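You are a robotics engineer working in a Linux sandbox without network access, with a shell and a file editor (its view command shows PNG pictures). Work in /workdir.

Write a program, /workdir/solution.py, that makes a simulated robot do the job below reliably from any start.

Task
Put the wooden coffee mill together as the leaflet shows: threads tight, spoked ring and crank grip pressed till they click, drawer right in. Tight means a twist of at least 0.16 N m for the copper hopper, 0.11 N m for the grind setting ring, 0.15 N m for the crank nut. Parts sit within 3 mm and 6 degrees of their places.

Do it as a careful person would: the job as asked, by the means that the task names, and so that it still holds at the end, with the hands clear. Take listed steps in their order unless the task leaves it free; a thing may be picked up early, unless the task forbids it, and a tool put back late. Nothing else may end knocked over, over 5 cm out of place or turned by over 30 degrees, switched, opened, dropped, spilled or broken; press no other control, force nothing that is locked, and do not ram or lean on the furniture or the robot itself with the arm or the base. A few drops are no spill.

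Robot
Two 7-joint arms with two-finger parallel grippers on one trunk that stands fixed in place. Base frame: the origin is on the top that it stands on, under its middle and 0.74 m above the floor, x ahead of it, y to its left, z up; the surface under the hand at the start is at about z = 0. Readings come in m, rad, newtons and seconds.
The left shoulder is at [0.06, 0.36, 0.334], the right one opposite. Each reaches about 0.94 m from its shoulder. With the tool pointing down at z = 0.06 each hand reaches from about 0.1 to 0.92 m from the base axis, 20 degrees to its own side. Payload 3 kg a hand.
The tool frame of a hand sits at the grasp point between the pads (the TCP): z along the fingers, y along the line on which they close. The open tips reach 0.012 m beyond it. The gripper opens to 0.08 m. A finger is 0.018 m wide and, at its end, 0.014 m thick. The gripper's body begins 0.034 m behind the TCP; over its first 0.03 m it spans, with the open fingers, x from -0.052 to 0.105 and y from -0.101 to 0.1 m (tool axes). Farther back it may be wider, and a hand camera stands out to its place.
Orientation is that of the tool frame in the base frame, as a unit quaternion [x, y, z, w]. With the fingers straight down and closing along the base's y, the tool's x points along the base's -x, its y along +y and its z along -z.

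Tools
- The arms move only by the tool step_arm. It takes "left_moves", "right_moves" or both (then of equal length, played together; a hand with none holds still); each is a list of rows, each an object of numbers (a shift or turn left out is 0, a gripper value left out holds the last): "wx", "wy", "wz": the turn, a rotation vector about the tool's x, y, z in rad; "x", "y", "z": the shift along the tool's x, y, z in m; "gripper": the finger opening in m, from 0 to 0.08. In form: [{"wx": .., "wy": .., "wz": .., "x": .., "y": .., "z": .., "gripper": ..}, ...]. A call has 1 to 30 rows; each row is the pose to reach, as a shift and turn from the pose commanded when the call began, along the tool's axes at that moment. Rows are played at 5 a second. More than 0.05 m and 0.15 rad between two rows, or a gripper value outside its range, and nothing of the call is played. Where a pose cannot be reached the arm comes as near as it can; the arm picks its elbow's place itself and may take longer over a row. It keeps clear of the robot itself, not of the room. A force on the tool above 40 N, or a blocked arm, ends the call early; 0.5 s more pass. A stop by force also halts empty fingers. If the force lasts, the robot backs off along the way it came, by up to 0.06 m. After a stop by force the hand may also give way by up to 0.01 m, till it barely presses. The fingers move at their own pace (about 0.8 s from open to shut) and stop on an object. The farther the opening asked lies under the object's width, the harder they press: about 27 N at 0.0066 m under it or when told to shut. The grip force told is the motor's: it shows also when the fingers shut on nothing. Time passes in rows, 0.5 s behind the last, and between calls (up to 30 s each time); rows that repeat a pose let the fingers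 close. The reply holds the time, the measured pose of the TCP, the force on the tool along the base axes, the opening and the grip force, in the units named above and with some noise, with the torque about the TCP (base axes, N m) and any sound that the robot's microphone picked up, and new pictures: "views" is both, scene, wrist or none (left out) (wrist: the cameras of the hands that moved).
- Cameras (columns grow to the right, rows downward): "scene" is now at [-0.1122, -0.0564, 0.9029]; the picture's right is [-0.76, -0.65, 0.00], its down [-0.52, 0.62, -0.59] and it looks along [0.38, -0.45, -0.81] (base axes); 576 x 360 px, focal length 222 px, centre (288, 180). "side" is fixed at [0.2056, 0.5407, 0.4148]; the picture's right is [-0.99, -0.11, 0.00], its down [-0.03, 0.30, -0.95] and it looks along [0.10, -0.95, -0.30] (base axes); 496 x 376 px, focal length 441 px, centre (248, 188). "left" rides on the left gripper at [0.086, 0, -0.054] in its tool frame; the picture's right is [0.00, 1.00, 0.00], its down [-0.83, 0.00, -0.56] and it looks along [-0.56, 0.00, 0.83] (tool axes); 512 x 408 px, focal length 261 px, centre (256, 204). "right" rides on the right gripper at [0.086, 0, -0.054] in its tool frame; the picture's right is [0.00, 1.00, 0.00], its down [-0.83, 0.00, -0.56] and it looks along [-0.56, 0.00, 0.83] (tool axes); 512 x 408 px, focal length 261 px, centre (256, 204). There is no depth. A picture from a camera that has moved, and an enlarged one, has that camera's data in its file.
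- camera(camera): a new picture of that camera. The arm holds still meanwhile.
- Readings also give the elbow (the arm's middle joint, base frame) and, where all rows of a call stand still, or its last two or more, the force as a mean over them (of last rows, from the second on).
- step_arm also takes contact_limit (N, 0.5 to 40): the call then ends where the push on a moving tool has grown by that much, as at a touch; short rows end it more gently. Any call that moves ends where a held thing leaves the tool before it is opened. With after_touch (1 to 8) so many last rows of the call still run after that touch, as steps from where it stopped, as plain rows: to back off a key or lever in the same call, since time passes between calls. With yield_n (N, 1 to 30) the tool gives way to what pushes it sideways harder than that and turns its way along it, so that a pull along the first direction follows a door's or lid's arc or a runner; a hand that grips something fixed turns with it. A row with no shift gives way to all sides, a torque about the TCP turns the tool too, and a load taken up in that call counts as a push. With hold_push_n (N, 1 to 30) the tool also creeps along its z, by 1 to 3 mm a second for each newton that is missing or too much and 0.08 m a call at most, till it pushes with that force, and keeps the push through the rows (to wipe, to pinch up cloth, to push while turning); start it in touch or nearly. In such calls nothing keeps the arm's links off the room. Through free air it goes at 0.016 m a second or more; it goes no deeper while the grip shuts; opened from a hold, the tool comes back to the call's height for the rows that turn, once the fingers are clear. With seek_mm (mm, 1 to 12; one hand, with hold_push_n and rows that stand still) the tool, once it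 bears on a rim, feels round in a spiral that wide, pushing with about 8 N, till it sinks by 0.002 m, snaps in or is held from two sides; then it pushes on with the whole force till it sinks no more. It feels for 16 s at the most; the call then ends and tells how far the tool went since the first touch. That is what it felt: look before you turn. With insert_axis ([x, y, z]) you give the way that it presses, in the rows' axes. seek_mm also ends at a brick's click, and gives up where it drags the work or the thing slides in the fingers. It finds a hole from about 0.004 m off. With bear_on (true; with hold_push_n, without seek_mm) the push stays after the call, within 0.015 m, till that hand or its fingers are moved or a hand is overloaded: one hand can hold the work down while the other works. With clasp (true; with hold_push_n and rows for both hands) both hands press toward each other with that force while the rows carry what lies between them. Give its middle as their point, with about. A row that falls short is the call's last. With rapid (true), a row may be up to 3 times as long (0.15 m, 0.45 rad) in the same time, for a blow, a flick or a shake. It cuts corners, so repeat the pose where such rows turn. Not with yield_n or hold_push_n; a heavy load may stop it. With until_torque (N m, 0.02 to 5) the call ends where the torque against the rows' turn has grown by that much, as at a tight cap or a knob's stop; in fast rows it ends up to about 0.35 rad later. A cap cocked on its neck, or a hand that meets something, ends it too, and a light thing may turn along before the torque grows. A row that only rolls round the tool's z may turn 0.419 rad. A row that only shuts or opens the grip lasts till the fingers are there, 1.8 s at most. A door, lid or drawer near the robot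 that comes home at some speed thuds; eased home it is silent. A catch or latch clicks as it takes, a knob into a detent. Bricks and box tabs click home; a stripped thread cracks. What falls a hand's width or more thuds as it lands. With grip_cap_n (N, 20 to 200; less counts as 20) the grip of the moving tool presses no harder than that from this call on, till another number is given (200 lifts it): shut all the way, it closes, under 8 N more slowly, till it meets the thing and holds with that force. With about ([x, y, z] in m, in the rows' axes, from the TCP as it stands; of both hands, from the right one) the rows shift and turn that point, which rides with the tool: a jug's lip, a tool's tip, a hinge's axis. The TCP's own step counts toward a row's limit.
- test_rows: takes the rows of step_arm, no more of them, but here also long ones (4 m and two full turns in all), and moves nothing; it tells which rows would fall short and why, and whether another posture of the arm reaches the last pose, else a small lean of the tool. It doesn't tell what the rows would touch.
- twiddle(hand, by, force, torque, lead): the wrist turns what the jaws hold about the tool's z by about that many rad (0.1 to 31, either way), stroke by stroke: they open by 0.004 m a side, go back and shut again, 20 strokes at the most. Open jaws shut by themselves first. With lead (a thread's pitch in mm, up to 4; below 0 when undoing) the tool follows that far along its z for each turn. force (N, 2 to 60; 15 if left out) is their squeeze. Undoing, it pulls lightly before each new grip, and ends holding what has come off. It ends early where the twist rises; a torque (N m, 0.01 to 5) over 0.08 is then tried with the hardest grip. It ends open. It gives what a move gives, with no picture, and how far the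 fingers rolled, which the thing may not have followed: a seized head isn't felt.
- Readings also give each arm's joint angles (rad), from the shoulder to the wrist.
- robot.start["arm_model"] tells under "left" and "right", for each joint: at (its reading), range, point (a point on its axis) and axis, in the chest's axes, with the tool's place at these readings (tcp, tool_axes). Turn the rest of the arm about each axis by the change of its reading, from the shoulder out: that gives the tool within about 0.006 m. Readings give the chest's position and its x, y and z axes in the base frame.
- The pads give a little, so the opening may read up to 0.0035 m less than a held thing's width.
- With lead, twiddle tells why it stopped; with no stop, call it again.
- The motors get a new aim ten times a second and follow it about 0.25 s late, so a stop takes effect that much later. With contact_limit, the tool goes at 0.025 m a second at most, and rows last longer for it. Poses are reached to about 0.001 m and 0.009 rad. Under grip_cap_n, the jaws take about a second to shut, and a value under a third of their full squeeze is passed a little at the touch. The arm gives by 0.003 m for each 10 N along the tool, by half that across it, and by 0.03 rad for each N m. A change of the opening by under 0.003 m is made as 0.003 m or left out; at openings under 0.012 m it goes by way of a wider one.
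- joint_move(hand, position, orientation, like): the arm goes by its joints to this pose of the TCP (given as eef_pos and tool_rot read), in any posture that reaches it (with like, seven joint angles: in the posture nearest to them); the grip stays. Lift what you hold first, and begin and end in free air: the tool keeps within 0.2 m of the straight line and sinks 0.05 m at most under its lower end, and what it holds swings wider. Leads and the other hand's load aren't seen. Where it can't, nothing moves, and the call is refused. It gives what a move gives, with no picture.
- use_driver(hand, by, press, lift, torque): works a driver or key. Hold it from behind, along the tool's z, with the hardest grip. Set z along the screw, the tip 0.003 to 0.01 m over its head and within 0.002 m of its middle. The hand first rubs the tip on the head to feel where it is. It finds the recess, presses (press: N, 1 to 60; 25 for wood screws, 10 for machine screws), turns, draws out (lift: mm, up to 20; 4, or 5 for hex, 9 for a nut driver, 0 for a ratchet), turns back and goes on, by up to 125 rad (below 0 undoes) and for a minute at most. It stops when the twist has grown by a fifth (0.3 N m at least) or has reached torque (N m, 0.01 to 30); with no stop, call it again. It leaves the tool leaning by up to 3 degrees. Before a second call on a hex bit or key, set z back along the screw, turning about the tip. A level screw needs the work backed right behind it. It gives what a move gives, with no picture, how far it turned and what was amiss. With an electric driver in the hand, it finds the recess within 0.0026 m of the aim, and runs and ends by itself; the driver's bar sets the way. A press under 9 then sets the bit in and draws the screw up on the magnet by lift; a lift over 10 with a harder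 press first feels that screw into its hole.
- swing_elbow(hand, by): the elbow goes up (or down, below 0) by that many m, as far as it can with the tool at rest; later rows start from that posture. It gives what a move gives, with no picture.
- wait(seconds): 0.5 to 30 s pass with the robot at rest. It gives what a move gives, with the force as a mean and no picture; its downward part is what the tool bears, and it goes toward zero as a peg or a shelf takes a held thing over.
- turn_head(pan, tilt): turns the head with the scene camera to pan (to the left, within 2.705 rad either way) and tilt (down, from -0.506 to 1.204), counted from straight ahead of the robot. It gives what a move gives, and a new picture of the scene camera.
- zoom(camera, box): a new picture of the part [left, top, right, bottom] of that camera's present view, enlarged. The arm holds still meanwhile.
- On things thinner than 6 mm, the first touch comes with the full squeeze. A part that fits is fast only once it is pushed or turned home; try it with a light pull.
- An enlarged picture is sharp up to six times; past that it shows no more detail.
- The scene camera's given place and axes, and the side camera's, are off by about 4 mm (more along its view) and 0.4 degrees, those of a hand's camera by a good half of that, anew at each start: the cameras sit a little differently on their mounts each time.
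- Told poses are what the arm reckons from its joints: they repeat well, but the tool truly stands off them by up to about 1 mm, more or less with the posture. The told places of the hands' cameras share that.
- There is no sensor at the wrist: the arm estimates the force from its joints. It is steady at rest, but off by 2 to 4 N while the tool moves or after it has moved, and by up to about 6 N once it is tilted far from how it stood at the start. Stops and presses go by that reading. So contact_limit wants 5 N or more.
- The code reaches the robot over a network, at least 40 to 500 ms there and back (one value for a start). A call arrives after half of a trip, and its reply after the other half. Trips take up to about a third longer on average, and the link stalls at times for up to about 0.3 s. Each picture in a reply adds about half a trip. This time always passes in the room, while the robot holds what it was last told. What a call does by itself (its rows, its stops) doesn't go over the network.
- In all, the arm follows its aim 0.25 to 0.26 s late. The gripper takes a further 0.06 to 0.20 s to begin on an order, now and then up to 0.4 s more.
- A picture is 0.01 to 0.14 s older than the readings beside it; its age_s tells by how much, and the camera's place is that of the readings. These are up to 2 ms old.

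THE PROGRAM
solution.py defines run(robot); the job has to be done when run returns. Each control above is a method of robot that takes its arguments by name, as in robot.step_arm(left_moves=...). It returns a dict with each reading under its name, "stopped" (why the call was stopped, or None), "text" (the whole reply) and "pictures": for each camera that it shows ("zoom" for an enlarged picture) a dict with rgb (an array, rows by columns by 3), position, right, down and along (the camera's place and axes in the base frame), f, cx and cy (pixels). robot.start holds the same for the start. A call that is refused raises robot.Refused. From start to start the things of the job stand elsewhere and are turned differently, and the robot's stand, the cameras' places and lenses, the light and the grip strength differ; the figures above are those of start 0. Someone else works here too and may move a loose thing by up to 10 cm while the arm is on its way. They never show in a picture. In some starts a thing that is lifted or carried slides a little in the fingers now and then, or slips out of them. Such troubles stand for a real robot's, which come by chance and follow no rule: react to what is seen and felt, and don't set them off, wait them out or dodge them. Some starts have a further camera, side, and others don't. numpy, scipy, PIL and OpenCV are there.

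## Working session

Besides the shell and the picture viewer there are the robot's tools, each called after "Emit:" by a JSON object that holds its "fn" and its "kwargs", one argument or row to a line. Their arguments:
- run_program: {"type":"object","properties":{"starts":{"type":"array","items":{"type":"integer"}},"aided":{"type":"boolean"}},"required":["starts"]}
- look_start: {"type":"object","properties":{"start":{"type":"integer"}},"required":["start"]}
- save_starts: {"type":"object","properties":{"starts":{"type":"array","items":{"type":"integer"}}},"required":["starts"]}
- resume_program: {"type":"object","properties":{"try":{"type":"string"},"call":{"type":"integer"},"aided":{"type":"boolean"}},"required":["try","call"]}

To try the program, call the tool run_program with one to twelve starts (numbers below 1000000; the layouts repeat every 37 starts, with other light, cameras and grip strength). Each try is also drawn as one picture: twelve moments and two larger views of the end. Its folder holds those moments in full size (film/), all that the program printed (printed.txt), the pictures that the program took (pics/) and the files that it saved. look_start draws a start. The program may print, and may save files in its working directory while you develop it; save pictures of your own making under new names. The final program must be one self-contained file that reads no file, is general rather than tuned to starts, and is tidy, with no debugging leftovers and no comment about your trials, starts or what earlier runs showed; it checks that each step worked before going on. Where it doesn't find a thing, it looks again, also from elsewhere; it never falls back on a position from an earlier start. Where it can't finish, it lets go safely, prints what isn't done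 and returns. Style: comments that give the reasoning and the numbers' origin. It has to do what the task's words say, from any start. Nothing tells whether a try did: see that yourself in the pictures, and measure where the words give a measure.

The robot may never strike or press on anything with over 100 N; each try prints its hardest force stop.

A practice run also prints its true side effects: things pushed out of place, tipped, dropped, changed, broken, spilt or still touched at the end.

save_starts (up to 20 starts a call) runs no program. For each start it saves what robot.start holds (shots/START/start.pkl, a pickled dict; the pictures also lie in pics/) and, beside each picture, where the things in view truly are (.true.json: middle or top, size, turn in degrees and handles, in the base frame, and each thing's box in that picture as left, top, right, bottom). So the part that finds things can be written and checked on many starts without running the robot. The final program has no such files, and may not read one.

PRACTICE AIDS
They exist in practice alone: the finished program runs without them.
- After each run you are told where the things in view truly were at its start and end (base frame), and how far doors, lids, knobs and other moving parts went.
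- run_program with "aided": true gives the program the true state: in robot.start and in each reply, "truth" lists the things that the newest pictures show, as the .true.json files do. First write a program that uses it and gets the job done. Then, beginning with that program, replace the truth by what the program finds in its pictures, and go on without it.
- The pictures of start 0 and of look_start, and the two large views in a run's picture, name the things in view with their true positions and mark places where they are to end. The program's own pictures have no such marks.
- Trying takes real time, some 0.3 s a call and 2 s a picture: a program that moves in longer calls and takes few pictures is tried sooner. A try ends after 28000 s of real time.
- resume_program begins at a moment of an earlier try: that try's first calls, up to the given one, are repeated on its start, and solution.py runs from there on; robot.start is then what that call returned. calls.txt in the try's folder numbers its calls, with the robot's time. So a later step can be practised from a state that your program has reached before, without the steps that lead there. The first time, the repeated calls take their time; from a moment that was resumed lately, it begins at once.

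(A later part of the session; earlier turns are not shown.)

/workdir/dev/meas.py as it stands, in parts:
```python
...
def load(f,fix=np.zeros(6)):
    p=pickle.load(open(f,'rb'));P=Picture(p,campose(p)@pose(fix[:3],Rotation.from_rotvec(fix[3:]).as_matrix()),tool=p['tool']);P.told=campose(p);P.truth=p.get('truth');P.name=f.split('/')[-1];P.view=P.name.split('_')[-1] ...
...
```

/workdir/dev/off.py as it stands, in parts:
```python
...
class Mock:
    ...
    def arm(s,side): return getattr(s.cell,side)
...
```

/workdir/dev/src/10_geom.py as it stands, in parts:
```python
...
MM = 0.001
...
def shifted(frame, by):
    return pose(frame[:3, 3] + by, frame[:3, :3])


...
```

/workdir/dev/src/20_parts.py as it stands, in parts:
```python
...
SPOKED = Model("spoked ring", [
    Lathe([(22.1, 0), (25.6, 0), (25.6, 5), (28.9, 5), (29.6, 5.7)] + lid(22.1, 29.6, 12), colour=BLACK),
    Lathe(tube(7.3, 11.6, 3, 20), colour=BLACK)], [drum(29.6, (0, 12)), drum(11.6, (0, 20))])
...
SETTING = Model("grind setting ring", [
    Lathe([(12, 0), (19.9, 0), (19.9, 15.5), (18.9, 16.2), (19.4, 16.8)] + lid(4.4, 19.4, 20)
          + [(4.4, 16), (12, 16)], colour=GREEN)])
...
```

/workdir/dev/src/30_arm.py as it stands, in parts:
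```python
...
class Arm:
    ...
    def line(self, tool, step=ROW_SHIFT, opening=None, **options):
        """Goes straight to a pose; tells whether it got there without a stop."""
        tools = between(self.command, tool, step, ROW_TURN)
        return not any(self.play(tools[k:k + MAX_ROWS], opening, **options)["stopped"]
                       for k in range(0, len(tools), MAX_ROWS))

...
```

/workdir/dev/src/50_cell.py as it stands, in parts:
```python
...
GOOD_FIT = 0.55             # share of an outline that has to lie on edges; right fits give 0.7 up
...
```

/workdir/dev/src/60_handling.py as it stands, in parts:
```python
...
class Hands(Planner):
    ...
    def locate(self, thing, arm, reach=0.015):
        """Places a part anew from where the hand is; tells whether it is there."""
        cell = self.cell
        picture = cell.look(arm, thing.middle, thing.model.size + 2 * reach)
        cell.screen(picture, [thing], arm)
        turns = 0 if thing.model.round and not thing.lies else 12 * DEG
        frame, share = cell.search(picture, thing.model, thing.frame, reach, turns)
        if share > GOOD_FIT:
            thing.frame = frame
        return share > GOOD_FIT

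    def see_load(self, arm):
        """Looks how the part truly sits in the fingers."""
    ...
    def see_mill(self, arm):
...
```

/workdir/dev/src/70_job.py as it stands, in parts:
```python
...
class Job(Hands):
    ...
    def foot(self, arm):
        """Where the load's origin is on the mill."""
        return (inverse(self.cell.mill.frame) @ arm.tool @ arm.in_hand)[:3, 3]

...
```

```bash
cd /workdir; cat dev/src/70_job.py dev/hooks.py dev/x7.py dev/x8.py dev/build.sh dev/p.sh
```

```text
# --------------------------------------------------------------------------------------
# The job, in the leaflet's order. Places are given on the mill.
# --------------------------------------------------------------------------------------
SEATS = {model: pose(np.array(place) * MM) for model, place in {
    DRAWER: (0, -20, 10), BURR: (0, 0, 70), SHAFT: (0, 0, 58), HOPPER: (0, 0, 70), SPOKED: (0, 0, 120),
    BUSH: (0, 0, 124.8), SETTING: (0, 0, 132), SPACER: (0, 0, 152), CRANK: (0, 0, 161),
    NUT: (0, 0, 171), GRIP: (72, 0, 171)}.items()}
STROKE = 2.0        # rad
PECKS = np.array([(0, 0), (0, 0), (1, 0), (-1, 0), (0, 1), (0, -1), (1.8, 0), (-1.8, 0), (1.2, 1.2), (-1.2, -1.2),
                  (1.2, -1.2), (-1.2, 1.2)]) * MM
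HOPPER_PITCH, THREAD = 1.5 * MM, 4.5 * MM


class Job(Hands):
    def on_mill(self, x, y, z):
        return carry(self.cell.mill.frame, np.array([x, y, z]) * MM)

    def foot(self, arm):
        """Where the load's origin is on the mill."""
        return (inverse(self.cell.mill.frame) @ arm.tool @ arm.in_hand)[:3, 3]

    # ---- drawer ----
    def drawer_ways(self, grasp, mill=None):
        """Down in front of the opening, and in till the fingers are near the mill."""
        mill = self.cell.mill.frame if mill is None else mill
        return [[mill @ pose(np.array(place) * MM) @ grasp
                 for place in ((0, -116, 90), (0, -116, 11.5), (0, -59, 11.5))]]

    def turn_mill(self):
        """Slides the mill round by its collar where it opens towards something that stays."""
        cell, mill, drawer = self.cell, self.cell.mill, self.cell.things[DRAWER]
        for _ in range(10):
            start, options = mill.frame, []

            def lane(frame):
                mill.frame = frame
                found = cheapest(self.best_way(arm, self.drawer_ways(hold.tool), hold.opening, drawer,
                                               inverse(hold.tool), True)
                                 for arm in cell.arms for hold in HOLDS[DRAWER] if hold.cost < 0.5)
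                mill.frame = start
                return found

            if lane(start):
                return
            for yaw in np.array([25, -25, 45, -45, 65, -65, 90, -90]) * DEG:
                for shift in np.array([(0, 0, 0), (-20, 0, 0), (0, 20, 0), (0, -20, 0)]) * MM:
                    end = shifted(start @ upright(0, 0, 0, yaw), shift)
                    use = lane(end)
                    for arm, hold in itertools.product(cell.arms, HOLDS[MILL]) if use else []:
                        ways = [way_down(start @ hold.tool, LIFT) + way_down(end @ hold.tool, LIFT)[::-1]]
                        way = self.best_way(arm, ways, hold.opening, mill, inverse(hold.tool), True)
                        if way:
                            way.cost += use.cost + 2 * abs(yaw)
                            way.hold, way.in_hand, way.end, way.use = hold, inverse(hold.tool), end, use
                            options.append(way)
                    if options:
                        break
                if options:
                    break
            way = cheapest(options)
            if way is None:
                break
            if way.in_way:
                self.move(way.in_way[0], [way.room, way.use.room])
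                continue
            self.take(mill, way)
            way.arm.line(way.end @ way.hold.tool, 0.005)
            self.let_go(way.arm)
            way.arm.rise(LIFT)
            self.see_mill(way.arm)
        raise Trouble("there is no room in front of the mill for the drawer")

    def fit_drawer(self, drawer):
        self.turn_mill()
        way = self.fetch(drawer, HOLDS[DRAWER], self.drawer_ways)
        arm, back = way.arm, (0, DRAWER.high[1], 0)
        arm.line(shifted(way.tools[1], 0.02 * UP))
        self.see_load(arm)
        self.see_mill(arm)
        arm.line(self.drawer_ways(inverse(arm.in_hand))[0][1], 0.01)
        arm.line(arm.putting(back, self.on_mill(0, -57, 11.5)))
        if self.feel(arm, arm.putting(back, self.on_mill(0, -2.5, 11.5))) > 5 * MM:
            raise Trouble("the drawer caught on its way in")
        self.let_go(arm)
        arm.rise(LIFT)
        self.push_drawer(drawer)

    def push_drawer(self, drawer):
        """Pushes the knob with shut fingers. The mill slides at 7 N, so this cannot force anything."""
        cell = self.cell
        # The pads' side is 9 mm from the TCP. At 38 mm the tips are level with the knob's middle.
        out = (inverse(cell.mill.frame) @ drawer.frame)[1, 3] + DRAWER.low[1] - 0.02
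        home = SEATS[DRAWER][1, 3] + DRAWER.low[1] - 0.009
        ways = [[cell.mill.frame @ pose(place, hand_rot(side * np.pi / 2, -side * pitch * DEG))
                 for place in ((0, out, 0.11), (0, out, 0.038), (0, home + 2 * MM, 0.038))]
                for side in (1, -1) for pitch in (0, 10, 20)]
        way = cheapest(self.best_way(arm, ways, 0, drawer) for arm in cell.arms)
        if way is None:
            raise Trouble("no hand reaches the drawer's knob")
        arm = way.arm
        self.go(way)
        arm.fingers(0)
        self.feel(arm, way.tools[1])
        self.feel(arm, way.tools[2], 0.012)
        arm.line(way.tools[1], 0.02)
        arm.rise(LIFT, 0.02)
        self.note_fitted(drawer, arm)

    # ---- parts that go on from above ----
    def note_fitted(self, thing, arm):
        self.cell.fitted[thing] = SEATS[thing.model]
        self.cell.set_mill(self.cell.mill.frame)
        self.see_mill(arm)

    def lower_on(self, thing, entry, rest, twist=0.0, level=False):
        """Fetches a part and lowers it till it rests.

        entry: the height at which it first nears something that guides it. rest: how far over
        its seat it comes to rest. twist: how far the hand must be able to turn it there."""
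        cell, model, seat = self.cell, thing.model, SEATS[thing.model]
        top = max(other.frame[2, 3] + other.model.height for other in cell.fitted)
        rise = top + 0.012 - seat[2, 3]

        def work(grasp):
            places = [cell.mill.frame @ seat @ upright(0, 0, 0, spin) for spin in spins(model)]
            return [way_down(place @ grasp, rise) + [place @ upright(0, 0, 0, -twist) @ grasp] for place in places]

        options = [hold for hold in HOLDS[model] if not level or hold.tool[2, 2] < -0.99]
        way = self.fetch(thing, options, work)
        arm = way.arm
        on_mill = inverse(cell.mill.frame) @ way.tools[1] @ arm.in_hand
        self.see_load(arm)
        self.see_mill(arm)
        arm.line(shifted(cell.mill.frame @ on_mill @ inverse(arm.in_hand), (rise - 0.005) * UP))
        goal = carry(cell.mill.frame, seat[:3, 3] + (rest - 2.5 * MM) * UP)
        sideways = unit(arm.tool[:3, 1] * (1, 1, 0))
        slow = entry - goal[2] + 0.004
        for offset in PECKS:
            aim = goal + offset[0] * np.cross(sideways, UP) + offset[1] * sideways
            if slow is None:
                arm.line(arm.putting((0, 0, 0), np.r_[aim[:2], stuck + 2 * MM]))
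            self.feel(arm, arm.putting((0, 0, 0), aim), slow or 0.1)
            stuck, slow = (arm.tool @ arm.in_hand)[2, 3], None
            if self.foot(arm)[2] < seat[2, 3] + rest + 1.3 * MM:
                return arm
        raise Trouble(f"the {thing} does not go down to its place")

    def leave(self, arm):
        thing = arm.load
        self.let_go(arm)
        arm.rise(0.07, 0.02)
        self.note_fitted(thing, arm)

    def screw_by_strokes(self, arm):
        """Screws the hopper down with the leaning hand, which twiddle cannot do.

        The torque reading drifts as the arm moves, so a stop counts only if the next try
        ends at once, too."""
        axis, first = self.on_mill(0, 0, 100), arm.command

        def at(angle, before):
            sunk = min(HOPPER_PITCH * (before + angle) / (2 * np.pi), THREAD)
            return shifted(swung(first, axis, -angle * UP), -sunk * UP)

        for done in np.arange(0, 5 * 2 * np.pi, STROKE):
            angle, last_stop = 0.0, -np.inf
            while angle < STROKE - 0.05:
                step = 0.02 if angle - last_stop < 0.15 else 0.1
                angles = np.arange(angle + step, STROKE + step / 2, step)[:20]
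                stopped = arm.play([at(a, done) for a in angles], until_torque=0.3)["stopped"]
                angle = -rotvec_of(arm.tool[:3, :3] @ first[:3, :3].T)[2] if stopped else angles[-1]
                if stopped and angle - last_stop < 0.1:
                    return
                last_stop = angle if stopped else last_stop
            arm.fingers(arm.hold.opening)
            arm.line(at(0, done + STROKE))
            arm.fingers(0)
        raise Trouble("the hopper does not get tight")

    def press(self, arm):
        for _ in range(6):
            reply = arm.play([shifted(arm.command, -0.5 * MM * k * UP) for k in range(1, 5)], contact_limit=30)
            if "snap" in reply["text"] or arm.reading("wrist_force")[2] > 30:
                break

    def twiddle(self, arm, torque, lead):
        self.cell.call("twiddle", hand=arm.side, by=31, force=15, torque=torque, lead=lead)
        arm.expect(arm.tool, True)

    def fit(self, thing):
        model = thing.model
        if model is DRAWER:
            self.fit_drawer(thing)
            return
        if model is BURR:
            arm = self.lower_on(thing, 0.080, 0)
        elif model is SHAFT:
            arm = self.lower_on(thing, 0.070, 0)
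        elif model is HOPPER:
            arm = self.lower_on(thing, 0.080, 4.5 * MM, STROKE)
            self.screw_by_strokes(arm)
        elif model is SPOKED:
            arm = self.lower_on(thing, 0.125, 1.5 * MM)
            self.press(arm)
        elif model is BUSH:
            arm = self.lower_on(thing, 0.172, 0)
        elif model is SETTING:
            arm = self.lower_on(thing, 0.140, 4.5 * MM, level=True)
            self.twiddle(arm, 0.2, 1.5)
        elif model is SPACER:
            arm = self.lower_on(thing, 0.172, 0)
        elif model is CRANK:
            arm = self.lower_on(thing, 0.183, 0)
        elif model is NUT:
            arm = self.lower_on(thing, 0.183, 6.4 * MM, level=True)
            self.twiddle(arm, 0.25, 1.0)
        else:
            arm = self.lower_on(thing, 0.184, 1.5 * MM)
            self.press(arm)
        self.leave(arm)


# ======================= development hooks (not part of the final program) =======================
import pickle,time,traceback,os
np.set_printoptions(precision=2,suppress=True,linewidth=170)
SHORT={'wooden coffee mill':MILL,'grounds drawer':DRAWER,'ring burr':BURR,'burr shaft':SHAFT,'bronze bush':BUSH,'crank spacer':SPACER,'mill crank':CRANK,'copper hopper':HOPPER,'spoked bearing ring':SPOKED,'grind setting ring':SETTING,'crank nut':NUT,'crank grip':GRIP,'shaft holder':HOLDER,'leaflet':'leaflet'}
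DEV=SimpleNamespace(n=0,pic=0,truth={},verbose=True,t0=time.time())
def true_frame(m,t):
    f=upright(*t['centre'],t['yaw']*DEG)
    return f@pose(-m.middle*np.array([not m.round,not m.round,1]))
def note_truth(r):
    for t in r.get('truth') or []:
        m=SHORT.get(t['name'])
        if m is None or (m=='leaflet' and t['centre'][1]>0.05): continue
        DEV.truth[m]=t
def say(*a): print(f'[{DEV.n}]',*a,flush=True)
def extra_text(r):
    keep=[l for l in r['text'].split('\n') if l and not l.startswith(('stops so far','left joints allow','right joints allow','t:','left_','right_','chest','head pan','truth','picture','Picture'))]
    return ' / '.join(keep).replace('the force on the tool changed by as much as was asked; the commanded pose now lies on the row\'s line, as far along as the tool got','touch')[:420]
_call=Cell.call
def call(self,name,**kw):
    try: r=_call(self,name,**kw)
    except self.robot.Refused as e:
        raise
    DEV.n+=1; note_truth(r)
    side=kw.get('hand') or('left' if 'left_moves' in kw else 'right')
    opts={k:v for k,v in kw.items() if not k.endswith('_moves') and k not in('hand','position','orientation','like')}
    if name in('zoom','camera'): return r
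    x=extra_text(r)
    if x or r['stopped'] or(DEV.verbose and opts):
        say(name,side[0],opts,np.array(r[side+'_eef_pos'])*1e3,'F',r[side+'_wrist_force'],'T',r[side+'_wrist_torque'],'w %.1f'%(r[side+'_width']*1e3),'|',x)
    return r
Cell.call=call
def overlay(P,items,tag):
    im=P.rgb[:,:,::-1].copy()
    for model,frame in items:
        own,n=P.outline(model,frame)
        for u in P.project(carry(frame,own)): cv2.circle(im,(int((u[0]-.5)*16),int((u[1]-.5)*16)),12,(255,255,0),-1,cv2.LINE_AA,4)
    im=np.ascontiguousarray(im[::-1,::-1] if P.tool is not None else im); cv2.putText(im,tag,(4,400),0,.5,(0,255,255),1,cv2.LINE_AA)
    DEV.pic+=1; cv2.imwrite(f'fit{DEV.pic:03d}_c{DEV.n}.jpg',im)
    pickle.dump(dict(rgb=P.rgb,f=P.focal,cx=P.centre[0],cy=P.centre[1],camera=P.camera,tool=P.tool,items=[(m.name,f) for m,f in items],fingers=[f for _,f in P.fingers]),open(f'fit{DEV.pic:03d}.pkl','wb'))
_fit=fit
def fit(P,model,frame,*a,**k):
    f,share=_fit(P,model,frame,*a,**k)
    overlay(P,[(model,f)],f'{model.name} {share:.2f}')
    say(f'  fit{DEV.pic:03d}',model.name,'at',f[:3,3]*1e3,'yaw %.1f tilt %.1f share %.2f'%(yaw_of(f)/DEG,tilt_of(f)/DEG,share))
    return f,share
_cal=Cell.calibrate
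def calibrate(self,arm):
    _cal(self,arm); e=self.mount_error[arm]; say('calibrated',arm.side,e[:3,3]*1e3,rotvec_of(e[:3,:3])*1e3,'mill',self.mill.frame[:3,3]*1e3,yaw_of(self.mill.frame)/DEG)
Cell.calibrate=calibrate
_see=Hands.see_load
def see_load(self,arm,*a,**k):
    b=arm.in_hand; r=_see(self,arm,*a,**k); d=arm.in_hand@inverse(b); say('  in hand moved',d[:3,3]*1e3,rotvec_of(d[:3,:3])/DEG,'origin',arm.in_hand[:3,3]*1e3); return r
Hands.see_load=see_load
_plan=Planner.plan
def describe(g): return g and '%s cost %.1f+%.1f w%.0f pitch %.0f in way %s'%(g.arm.side,g.cost,g.use.cost,g.hold.width*1e3,np.arcsin(g.hold.tool[2,0])/DEG,[str(t) for t in g.in_way+g.use.in_way])
def plan(self,thing,*a,**k):
    t=time.time();p=_plan(self,thing,*a,**k)
    say('plan',thing,describe(p[0]),'uses',[(u.arm.side[0],round(float(u.cost),1)) for u in p[1][:3]],'%.1fs'%(time.time()-t)); return p
Planner.plan=plan
_pm=Planner.plan_move
def plan_move(self,thing,*a,**k):
    t=time.time();p=_pm(self,thing,*a,**k)
    say('  move',thing,describe(p),thing.frame[:2,3],'->',p and p.use.tools[-1][:2,3],'%.1fs'%(time.time()-t)); return p
Planner.plan_move=plan_move
def from_truth(cell,line):
    note_truth(cell.robot.start); I=np.eye(4); L=line; cell.wall=L-.71; cell.tape=L
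    for m,t in DEV.truth.items():
        if m!='leaflet':
            cell.things[m].frame=true_frame(m,t)
            if t['tilt']>30 and m.round: cell.things[m].frame=upright(*t['centre'][:2],0,(t['yaw']+33)*DEG)@m.resting(turn(1,t['tilt']*DEG))
    b=[box_block(I,(-1,1.5),(-2,L-.71),(-1,2)),box_block(I,(.15,.8),(L+.03,L+.9),(0,.075)),box_block(I,(.4,.8),(L+.2,L+.9),(0,.16)),round_block(I,.055,(0,.2)),box_block(I,(-.2,.02),(-.05,.05),(0,1))]
    for y in(-.36,.36): b+=[round_block(pose((.06,y,0)),.075,(0,.27)),box_block(pose((.06,y,0)),(-.16,.05),(-.095,.095),(0,.1))]
    t=DEV.truth['leaflet']
    for f in(upright(.624,L+.268,0,-np.pi/2),upright(*t['centre'][:2],0,t['yaw']*DEG)):
        b.append(box_block(f@pose((0,-.0965,0),turn(0,-.52)),(-.21,.21),(0,.2),(-.02,.31)))
    cell.fixtures=b
def tr(*ms):
    for m in ms: t=DEV.truth.get(m); say('  truth',m.name,t and(t['centre'],t['yaw'],t['tilt'],t['foot_top_z']))
def save_state(cell,name):
    pickle.dump(dict(frames={m.name:t.frame for m,t in cell.things.items()},fitted={t.model.name:f for t,f in cell.fitted.items()},err={a.side:e for a,e in cell.mount_error.items()},fix=cell.fixtures,wall=cell.wall,
        mount={a.side:m for a,m in cell.mount.items()},start=dict(cell.robot.start,truth=None,pictures={k:dict(p,rgb=p['rgb'].shape) for k,p in cell.robot.start['pictures'].items()}),n=DEV.n,load={a.side:(a.load and a.load.model.name,a.in_hand,a.hold and (a.hold.tool,a.hold.width)) for a in cell.arms}),open(name+'.state','wb')); say('saved',name)
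class Resumed:
    def __init__(s,robot,start): s.r=robot; s.start=dict(start,**{k:v for k,v in robot.start.items() if k not in('pictures','arm_model')})
    def __getattr__(s,n): return getattr(s.r,n)
def restore(robot):
    import base64,zlib
    st,start=pickle.loads(zlib.decompress(base64.b64decode(STATE)))
    for p in start['pictures'].values(): p['rgb']=np.zeros(p['rgb'],np.uint8)
    c=Cell(Resumed(robot,start)); by={m.name:t for m,t in c.things.items()}
    for n,f in st['frames'].items(): by[n].frame=f
    c.fitted={by[n]:f for n,f in st['fitted'].items()}; c.fixtures=st['fix']; c.wall=st['wall']; c.tape=c.wall+.71; DEV.n=st['n']
    for k,v in st.get('more',{}).items(): setattr(c,k,v)
    for a in c.arms:
        c.mount[a]=st['mount'][a.side]
        if a.side in st['err']: c.mount_error[a]=st['err'][a.side]
        n,a.in_hand,h=st['load'][a.side]
        if n: a.load=by[n]; a.hold=Hold(*h)
    note_truth(robot.start)
    return c
def show(a,tag=''):
    r=a.cell.reply;s=a.side;say(tag,a.tool[:3,3]*1e3,'yaw %.1f'%(yaw_of(a.tool)/DEG),'F',r[s+'_wrist_force'],'T',r[s+'_wrist_torque'],'w %.1f'%(a.width*1e3))
LINES={0:-.033,2:-.033,11:-.033,29:-.033,5:-.133,13:-.133,6:.117,9:.117,10:.117,23:.117,35:.117,12:.067,17:.067,18:.067,20:.067,32:.067,33:.067}
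_lo=Job.lower_on
def lower_on(s,th,*a,**k):
    arm=_lo(s,th,*a,**k); say('rests',th,'foot',s.foot(arm)*1e3); return arm
Job.lower_on=lower_on
_play=Arm.play
def play(s,tools,opening=None,**o):
    r=_play(s,tools,opening,**o)
    if s.load and (r['stopped'] or o.get('contact_limit',0)>10 or 'seek_mm' in o): say('     foot',(inverse(s.cell.mill.frame)@s.tool@s.in_hand)[:3,3]*1e3,'F',s.reading('wrist_force'))
    return r
Arm.play=play
def run(robot):
    DEV.verbose=False
    try:
        c=Cell(robot); j=Job(c); from_truth(c,LINES.get(START%37,.167))
        for a in c.arms: a.other.park(); c.calibrate(a)
        for m in SEATS:
            say('=====',m.name)
            if m is NUT: break
            if m is GRIP:
                th=c.things[GRIP]; a=c.left; j.go(j.best_way(a,[[pose(th.middle+UP*.1,hand_rot(y))] for y in YAWS],OPEN))
                P=c.look(a,th.middle,.07); th.frame,sh=c.search(P,m,th.frame,.008,np.pi)
            for k in range(3):
                try: j.fit(c.things[m]); break
                except Trouble as e:
                    say('TROUBLE',e); c.call('camera',camera='left'); c.call('camera',camera='right'); tr(m)
                    if any(a.load for a in c.arms) or k==2: raise
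                    if m is not SHAFT: c.things[m].frame=true_frame(m,DEV.truth[m])
            tr(m,MILL); save_state(c,m.name.replace(' ','_'))
        for a in c.arms: a.park()
    except Exception: traceback.print_exc(file=__import__('sys').stdout)
    print('.'*700)
exec_lines=None
LINES={0:-.033,2:-.033,11:-.033,29:-.033,5:-.133,13:-.133,6:.117,9:.117,10:.117,23:.117,35:.117,12:.067,17:.067,18:.067,20:.067,32:.067,33:.067}
def state(c,a,tag):
    P=c.look(a,carry(c.mill.frame,(.0,0,.17)),.09); cv2.imwrite(f'side_{DEV.n:03d}_{tag}.jpg',P.rgb[::-1,::-1,::-1]); c.call('camera',camera='scene')
    say(tag,[(m.name.split()[-1],DEV.truth[m]['yaw'],DEV.truth[m]['tilt'],DEV.truth[m]['foot_top_z']) for m in(SPOKED,SHAFT,CRANK,NUT,GRIP)])
def run(robot):
    DEV.verbose=False
    try:
        c=Cell(robot); j=Job(c); from_truth(c,.167)
        for a in c.arms: a.other.park(); c.calibrate(a)
        for m in (SHAFT,HOPPER,SPOKED,BUSH,SETTING,SPACER,CRANK):
            for k in range(3):
                try: j.fit(c.things[m]); break
                except Trouble as e:
                    say('TROUBLE',e); c.call('camera',camera='left'); c.call('camera',camera='right'); tr(m)
                    for a in c.arms:
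                        if a.load and a.width<.002: a.load=None
                    if any(a.load for a in c.arms) or k==2: raise
                    if m is not SHAFT: c.things[m].frame=true_frame(m,DEV.truth[m])
        say('=====')
        a=j.lower_on(c.things[NUT],.183,6.4*MM,level=True); show(a,'on'); state(c,a,'on')
        for k in range(4):
            r=c.call('twiddle',hand=a.side,by=9.4,force=15,torque=.25,lead=.9); a.expect(a.tool,True); show(a); state(c,a,'tw')
        DEV.verbose=True
        a.fingers(0)
        if a.joints[6]*a.sign[6]>1.2:
            a.fingers(.036); a.line(a.command@upright(0,0,0,-1.5)); a.fingers(0)
        show(a,'closed')
        for push in(10,20,30):
            a.play([a.command@upright(0,0,0,x) for x in np.linspace(0,.3,16)],hold_push_n=push); a.expect(a.tool,True); state(c,a,'push%d'%push)
        a.fingers(.036); show(a,'opened'); a.load=None; c.things[NUT].frame=c.mill.frame@SEATS[NUT]; c.fitted[c.things[NUT]]=SEATS[NUT]; a.rise(.07)
        DEV.verbose=False; state(c,a,'up')
        yaw=DEV.truth[CRANK]['yaw']*DEG-yaw_of(c.mill.frame)
        P=c.look(a,carry(c.mill.frame,(0,0,.17)),.2); f,sh=c.search(P,CRANK,c.mill.frame@upright(0,0,.161,yaw),.001,.05)
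        on=inverse(c.mill.frame)@f; on=upright(0,0,.161,yaw_of(on)); c.fitted[c.things[CRANK]]=on; c.set_mill(c.mill.frame); SEATS[GRIP]=on@pose((.072,0,.01))
        th=c.things[GRIP]; w=cheapest(j.best_way(b,[[pose(th.middle+UP*.1,hand_rot(y))] for y in YAWS],OPEN) for b in c.arms); j.go(w)
        P=c.look(w.arm,th.middle,.07); th.frame,sh=c.search(P,GRIP,th.frame,.008,np.pi)
        a=j.lower_on(th,.184,3*MM); show(a,'grip on'); state(c,a,'gripon')
        for k in range(9):
            r=a.play([shifted(a.command,-.5*MM*k*UP) for k in range(1,4)],contact_limit=30); show(a,'press'); say(j.foot(a)*1e3)
            if 'snap' in r['text'] or a.reading('wrist_force')[2]>30: break
        state(c,a,'pressed'); j.let_go(a); a.rise(.07); state(c,a,'end')
    except Exception: traceback.print_exc(file=__import__('sys').stdout)
    print('.'*700)
#!/bin/sh
# build.sh            -> final program;  build.sh FILE... -> development build with hooks and the given files
cd /workdir
if [ $# -eq 0 ]; then cat dev/src/*.py > solution.py; else cat dev/src/*.py dev/hooks.py "$@" > solution.py; fi
python3 -m py_compile solution.py && rm -rf __pycache__
#!/bin/sh
# prints the last run's log (or that of run $1)
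d=$(ls -d /workdir/runs/$1* | tail -1); echo $d; grep -v '^\.\.\.\.' $d/printed.txt | cut -c1-${2:-260}
```

View /workdir/dev/leaf.png

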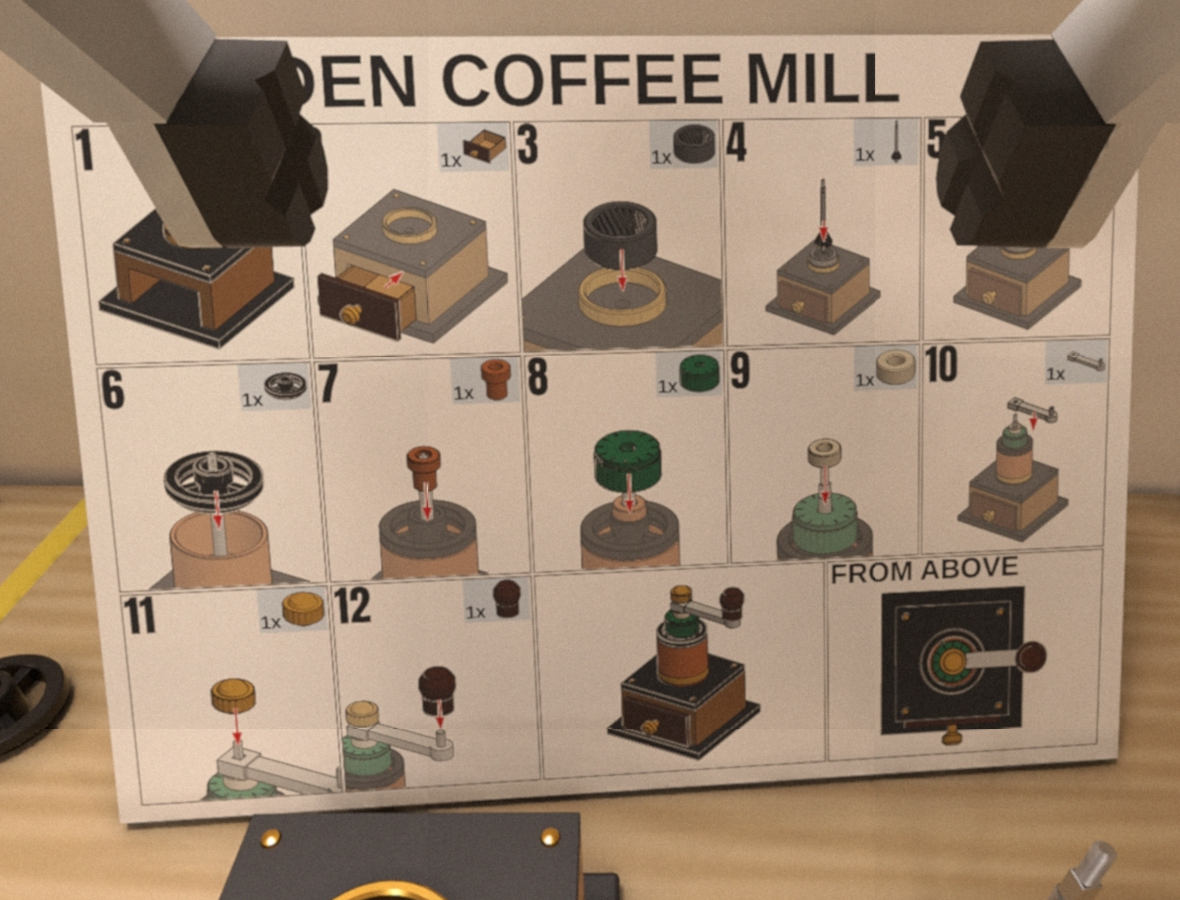

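View /workdir/dev/lay0.png

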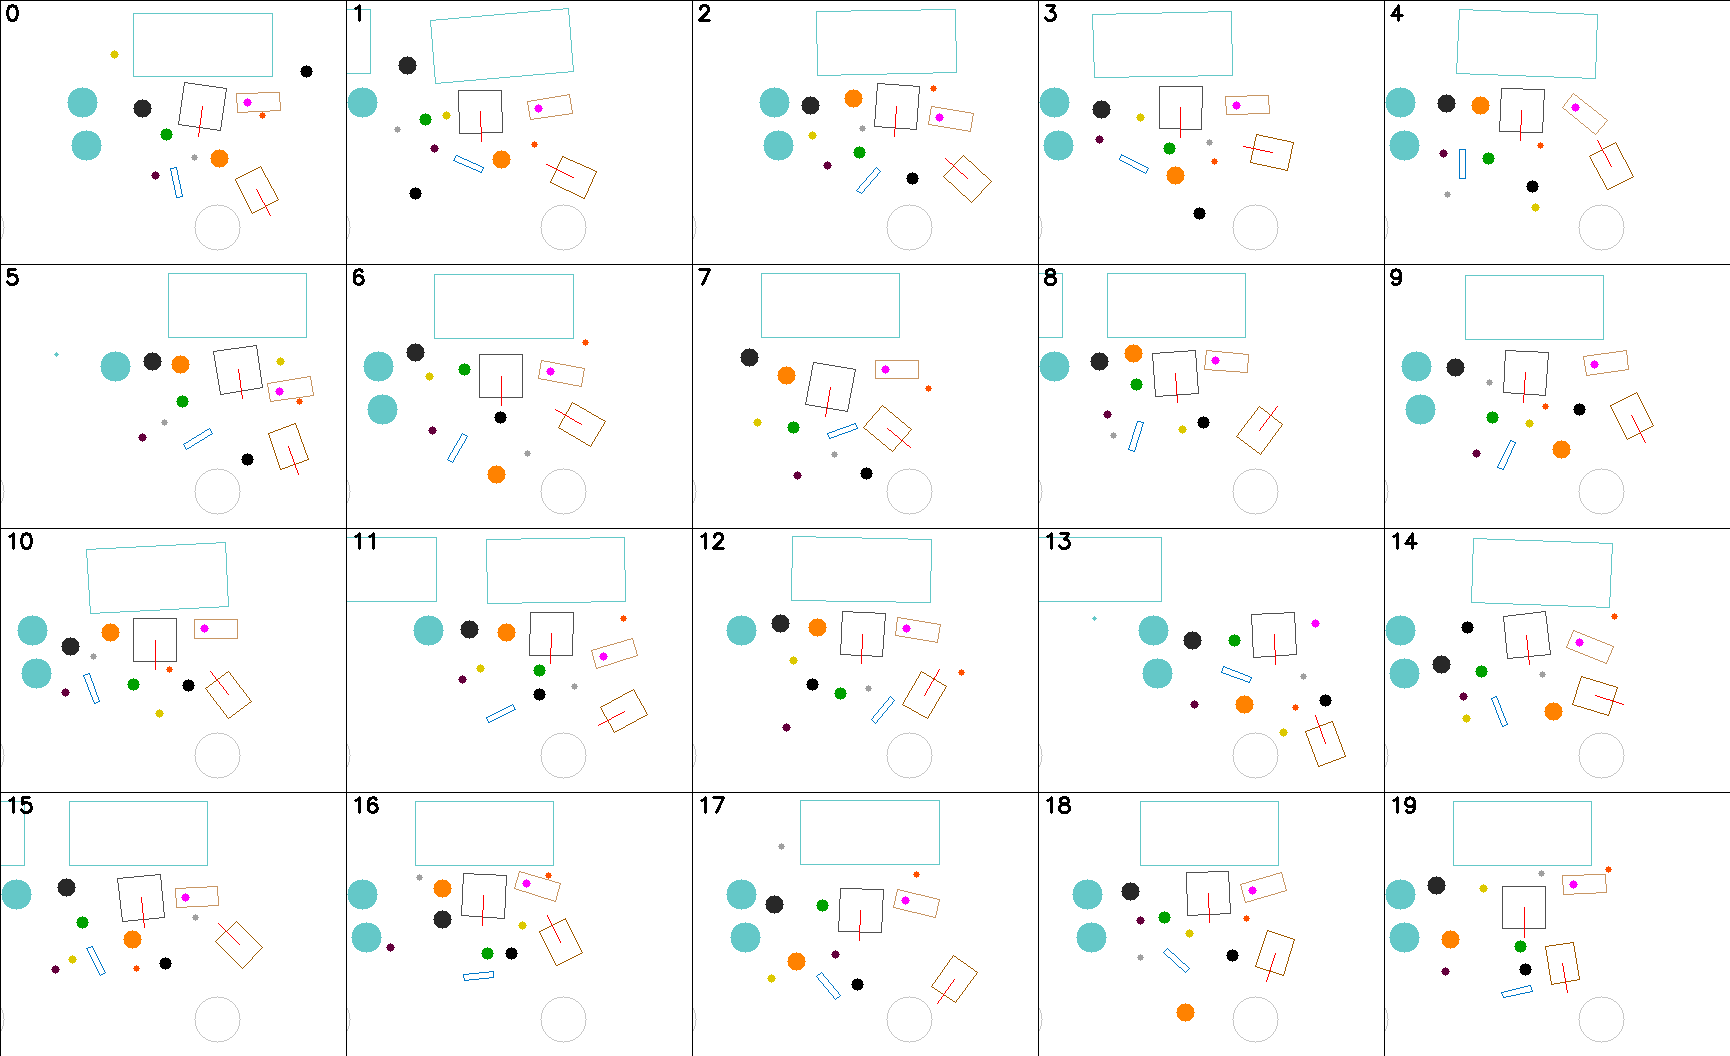

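```bash
cd /workdir; ls runs | tail -8; ls runs/027* | head -60; cat dev/off.py dev/feas.py dev/lib.py dev/tile.py dev/truth.py
```

```text
024_start20
024_start24
024_start3
024_start4
025_start3
026_start3
027_start25
027_start3
runs/027_start25:
calls.txt
film
film.png
fit001.pkl
fit001_c6.jpg
fit002.pkl
fit002_c8.jpg
fit003.pkl
fit003_c10.jpg
fit004.pkl
fit004_c18.jpg
fit005.pkl
fit005_c20.jpg
fit006.pkl
fit006_c22.jpg
fit007.pkl
fit007_c25.jpg
fit008.pkl
fit008_c31.jpg
fit009.pkl
fit009_c32.jpg
fit010.pkl
fit010_c38.jpg
fit011.pkl
fit011_c43.jpg
fit012.pkl
fit012_c50.jpg
fit013.pkl
fit013_c51.jpg
fit014.pkl
fit014_c96.jpg
fit015.pkl
fit015_c103.jpg
fit016.pkl
fit016_c110.jpg
fit017.pkl
fit017_c111.jpg
fit018.pkl
fit018_c128.jpg
fit019.pkl
fit019_c132.jpg
fit020.pkl
fit020_c139.jpg
fit021.pkl
fit021_c140.jpg
fit022.pkl
fit022_c147.jpg
fit023.pkl
fit023_c153.jpg
fit024.pkl
fit024_c160.jpg
fit025.pkl
fit025_c161.jpg
pics
printed.txt
solution.py

runs/027_start3:
calls.txt
# offline harness: a Cell from a start's truth with a kinematic stand-in for the robot
from lib import *
exec(compile(open('/workdir/dev/hooks.py').read(),'hooks','exec'))
LINES={0:-.033,2:-.033,11:-.033,29:-.033,5:-.133,13:-.133,6:.117,9:.117,10:.117,23:.117,35:.117,12:.067,17:.067,18:.067,20:.067,32:.067,33:.067}
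class Mock:
    class Refused(Exception): pass
    def __init__(s,n):
        s.start=pickle.load(open(f'/workdir/shots/{n}/start.pkl','rb'))
        s.start['truth']=[t for cam in('left','right','side','scene') if os.path.exists(f'/workdir/shots/{n}/pics/000_{cam}.true.json') for t in json.load(open(f'/workdir/shots/{n}/pics/000_{cam}.true.json'))['things']]
        s.state={k:v for k,v in s.start.items() if k.startswith(('left_','right_'))}; s.state.update(stopped=None,text='',pictures={}); s.calls=0; s.worst=1
    def arm(s,side): return getattr(s.cell,side)
    def put(s,side,q):
        t=s.arm(side).tool_at(q); s.state.update({side+'_joint angles':list(q),side+'_eef_pos':list(t[:3,3]),side+'_tool_rot':list(Rotation.from_matrix(t[:3,:3]).as_quat())})
    def joint_move(s,hand,position,orientation,like): s.put(hand,np.array(like)); return dict(s.state)
    def step_arm(s,**kw):
        for side in('left','right'):
            rows=kw.get(side+'_moves')
            if not rows: continue
            a=s.arm(side); assert len(rows)<=30
            tools=[a.command@pose([r.get(k,0) for k in 'xyz'],Rotation.from_rotvec([r.get('w'+k,0) for k in 'xyz']).as_matrix()) for r in rows]
            fine=[t for p,q in zip([a.command]+tools,tools) for t in between(p,q,.012,.06)]
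            way,good=a.follow(a.joints,fine)
            gap=a.link_gap(way[:,0],s.cell.blocks(),a.other.joints).min()
            if not good[0] or gap<.004: say('!!! MOCK bad line',side,good[0],'gap %.3f'%gap,tools[-1][:3,3],traceback.extract_stack(limit=7)[0].name,traceback.extract_stack(limit=6)[0].name,traceback.extract_stack(limit=5)[0].name)
            s.put(side,way[-1,0])
            for r in rows:
                if 'gripper' in r: s.state[side+'_width']=r['gripper'] if r['gripper']>0 else getattr(a,'mock_width',0)
        return dict(s.state)
def cell_of(n):
    DEV.truth.clear(); r=Mock(n); c=Cell(r); r.cell=c; from_truth(c,LINES.get(n%37,.167)); return c
from off import *
Hands.locate=lambda s,t,a,*k,**kw: True
Hands.see_load=lambda s,a: None
Hands.see_mill=lambda s,a: None
_take=Hands.take
def take(s,t,g): g.arm.mock_width=g.hold.width; _take(s,t,g)
Hands.take=take
Job.press=lambda s,a:None; Job.twiddle=lambda s,*a:None
_st=Job.screw_by_strokes
def st(s,a):
    try:_st(s,a)
    except Trouble: pass
Job.screw_by_strokes=st
DEV.verbose=False
for n in map(int,sys.argv[1:]):
    print('=== start',n); t0=time.time(); c=cell_of(n); j=Job(c)
    try:
        miss=[m.name for m,t in c.things.items() if t.frame is None]
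        if miss: print('unknown',miss)
        for m in SEATS:
            if c.things[m].frame is not None: j.fit(c.things[m])
        for a in c.arms: a.park()
        print('RESULT',n,'ok %.0fs'%(time.time()-t0),DEV.n,'calls')
    except Exception as e:
        print('RESULT',n,'FAIL',repr(e),'%.0fs'%(time.time()-t0))
        if not isinstance(e,Trouble): traceback.print_exc(file=sys.stdout)
    DEV.n=0
import os
os.environ['OMP_NUM_THREADS']='1'
import pickle,glob,sys,json,time
sys.path.insert(0,'/workdir/dev')
from tile import tile
for f in sorted(glob.glob('/workdir/dev/src/*.py')): exec(compile(open(f).read(),f,'exec'))
np.set_printoptions(precision=3,suppress=True,linewidth=170)
def campose(p):
    R=np.c_[p['right'],p['down'],p['along']];u,_,v=np.linalg.svd(R);return pose(p['position'],u@v)
def draw(P,items,scale=1,rot=True):
    im=cv2.resize(P.rgb[:,:,::-1],None,fx=scale,fy=scale,interpolation=cv2.INTER_CUBIC)
    for model,frame in items:
        own,n=P.outline(model,frame);uv=P.project(carry(frame,own))
        for u in uv: cv2.circle(im,(int((u[0]*scale-.5)*16),int((u[1]*scale-.5)*16)),13,(255,255,0),-1,cv2.LINE_AA,4)
    return im[::-1,::-1] if rot else im
MODELS=dict(mill=MILL,drawer=DRAWER,burr=BURR,shaft=SHAFT,holder=HOLDER,hopper=HOPPER,spoked=SPOKED,bush=BUSH,setting=SETTING,spacer=SPACER,crank=CRANK,nut=NUT,grip=GRIP)
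def true_frame(n,t):
    m=MODELS[n];f=upright(*t['centre'],t['yaw']*DEG)
    return f@pose(-m.middle*np.array([not m.round,not m.round,1]))
import sys,cv2,numpy as np,pickle,os
def tile(ims,cols=3,names=None,out='/workdir/dev/o.png',size=None):
    if size: ims=[cv2.resize(i,size,interpolation=cv2.INTER_AREA) for i in ims]
    H=max(i.shape[0] for i in ims);W=max(i.shape[1] for i in ims)
    rows=(len(ims)+cols-1)//cols; o=np.zeros((rows*H,cols*W,3),np.uint8)
    for k,i in enumerate(ims):
        i=np.ascontiguousarray(i).copy()
        if names: cv2.putText(i,str(names[k]),(4,16),0,0.55,(0,255,255),1,cv2.LINE_AA)
        o[k//cols*H:k//cols*H+i.shape[0],k%cols*W:k%cols*W+i.shape[1]]=i
    cv2.imwrite(out,o)
if __name__=='__main__':
    a=sys.argv[1:]; cols=int(a.pop(0)); rot=False; size=None
    if a[0]=='r': rot=True; a.pop(0)
    if a[0].startswith('s='): size=tuple(map(int,a.pop(0)[2:].split('x')))
    ims=[pickle.load(open(f,'rb'))['rgb'][:,:,::-1] if f.endswith('pkl') else cv2.imread(f) for f in a]
    if rot: ims=[i[::-1,::-1] for i in ims]
    tile(ims,cols,[os.path.basename(f)[:-4] for f in a],size=size)
import json,numpy as np
short={'wooden coffee mill':'mill','grounds drawer':'drawer','ring burr':'burr','burr shaft':'shaft','bronze bush':'bush','crank spacer':'spacer','mill crank':'crank','copper hopper':'hopper','spoked bearing ring':'spoked','grind setting ring':'setting','crank nut':'nut','crank grip':'grip','shaft holder':'holder','leaflet':'leaflet'}
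def load(s):
    th=json.load(open(f'/workdir/shots/{s}/pics/000_scene.true.json'))['things']
    D={}
    for t in th:
        n=short.get(t['name'],t['name'])
        if n=='leaflet' and t['centre'][1]>0.05: n='leaflet2'
        D[n]=t
    return D
```

```bash
cd /workdir; python3 - <<'E'
import re
p='dev/src/70_job.py'; s=open(p).read()
s=s.replace("""        self.see_load(arm)
        self.see_mill(arm)
        arm.line(shifted(cell.mill.frame @ on_mill""","""        taken = arm.in_hand
        self.see_load(arm)
        # Heights are known better from the grasp than from the picture, unless the part has slid.
        if abs((arm.tool @ (arm.in_hand - taken))[2, 3]) > 2 * MM:
            taken = arm.in_hand
        self.see_mill(arm)
        arm.line(shifted(cell.mill.frame @ on_mill""")
s=s.replace("""            if self.foot(arm)[2] < seat[2, 3] + rest + 1.3 * MM:""","""            print("   height", (arm.tool @ taken)[2, 3] * 1e3, "seen", self.foot(arm)[2] * 1e3)
            if (arm.tool @ taken)[2, 3] < seat[2, 3] + rest + (2 if model in (SPOKED, SETTING) else 3) * MM:""")
open(p,'w').write(s)
p='dev/src/60_handling.py'; s=open(p).read()
s=s.replace("""        if share > GOOD_FIT:
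            thing.frame = frame
        return""","""        if share > GOOD_FIT:
            frame[2, 3] = thing.frame[2, 3]
            thing.frame = frame
        return""")
open(p,'w').write(s)
E
python3 - <<'E'
import json,glob
for s in (3,25,0):
    for t in json.load(open(f'/workdir/shots/{s}/pics/000_scene.true.json'))['things']:
        if s==3 or 'mill' in t['name']: print(s,t['name'],t['centre'],t['size'],t['foot_top_z'],t['yaw'],t['tilt'])
E
dev/build.sh dev/x8.py
```

```text
3 wooden coffee mill [0.423, -0.133, 0.04] [0.13, 0.13, 0.08] [0.0, 0.08] -91.0 0
3 grounds drawer [0.288, -0.41, 0.022] [0.088, 0.114, 0.044] [0.0, 0.044] 168.0 0
3 ring burr [0.102, -0.19, 0.01] [0.042, 0.042, 0.02] [0.0, 0.02] -41.0 0
3 burr shaft [0.431, -0.3, 0.066] [0.028, 0.028, 0.125] [0.004, 0.129] -89.0 0
3 bronze bush [0.262, -0.236, 0.012] [0.02, 0.019, 0.023] [0.0, 0.023] -160.0 0
3 crank spacer [0.317, -0.221, 0.004] [0.02, 0.019, 0.009] [0.0, 0.009] -138.0 0
3 mill crank [0.252, 0.01, 0.012] [0.09, 0.018, 0.023] [0.0, 0.023] 62.0 0
3 copper hopper [0.218, -0.117, 0.028] [0.059, 0.059, 0.055] [0.0, 0.055] 55.0 0
3 spoked bearing ring [0.418, 0.107, 0.01] [0.059, 0.059, 0.02] [0.0, 0.02] -141.0 0
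3 grind setting ring [0.299, -0.097, 0.01] [0.04, 0.038, 0.02] [0.0, 0.02] -91.0 0
3 crank nut [0.395, -0.01, 0.009] [0.025, 0.024, 0.018] [0.0, 0.019] 109.0 0
3 crank grip [0.326, 0.115, 0.014] [0.029, 0.029, 0.037] [-0.008, 0.036] -128.0 84
3 shaft holder [0.432, -0.335, 0.014] [0.13, 0.056, 0.028] [0.0, 0.028] -89.0 0
3 leaflet [0.614, -0.078, 0.133] [0.42, 0.193, 0.265] [0.0, 0.265] -89.0 0
3 mesh filter [0.44, 0.25, 0.032] [0.091, 0.091, 0.064] [0.0, 0.064] -90.0 0
3 teal dripper [0.31, 0.239, 0.033] [0.092, 0.092, 0.067] [0.0, 0.067] -90.0 0
25 wooden coffee mill [0.401, -0.1, 0.04] [0.13, 0.13, 0.08] [0.0, 0.08] -81.0 0
25 mill crank [0.265, -0.134, 0.012] [0.09, 0.018, 0.023] [0.0, 0.023] -147.0 0
0 wooden coffee mill [0.427, -0.314, 0.04] [0.13, 0.13, 0.08] [0.0, 0.08] -98.0 0
0 mill crank [0.198, -0.234, 0.012] [0.09, 0.018, 0.023] [0.0, 0.023] -168.0 0
```

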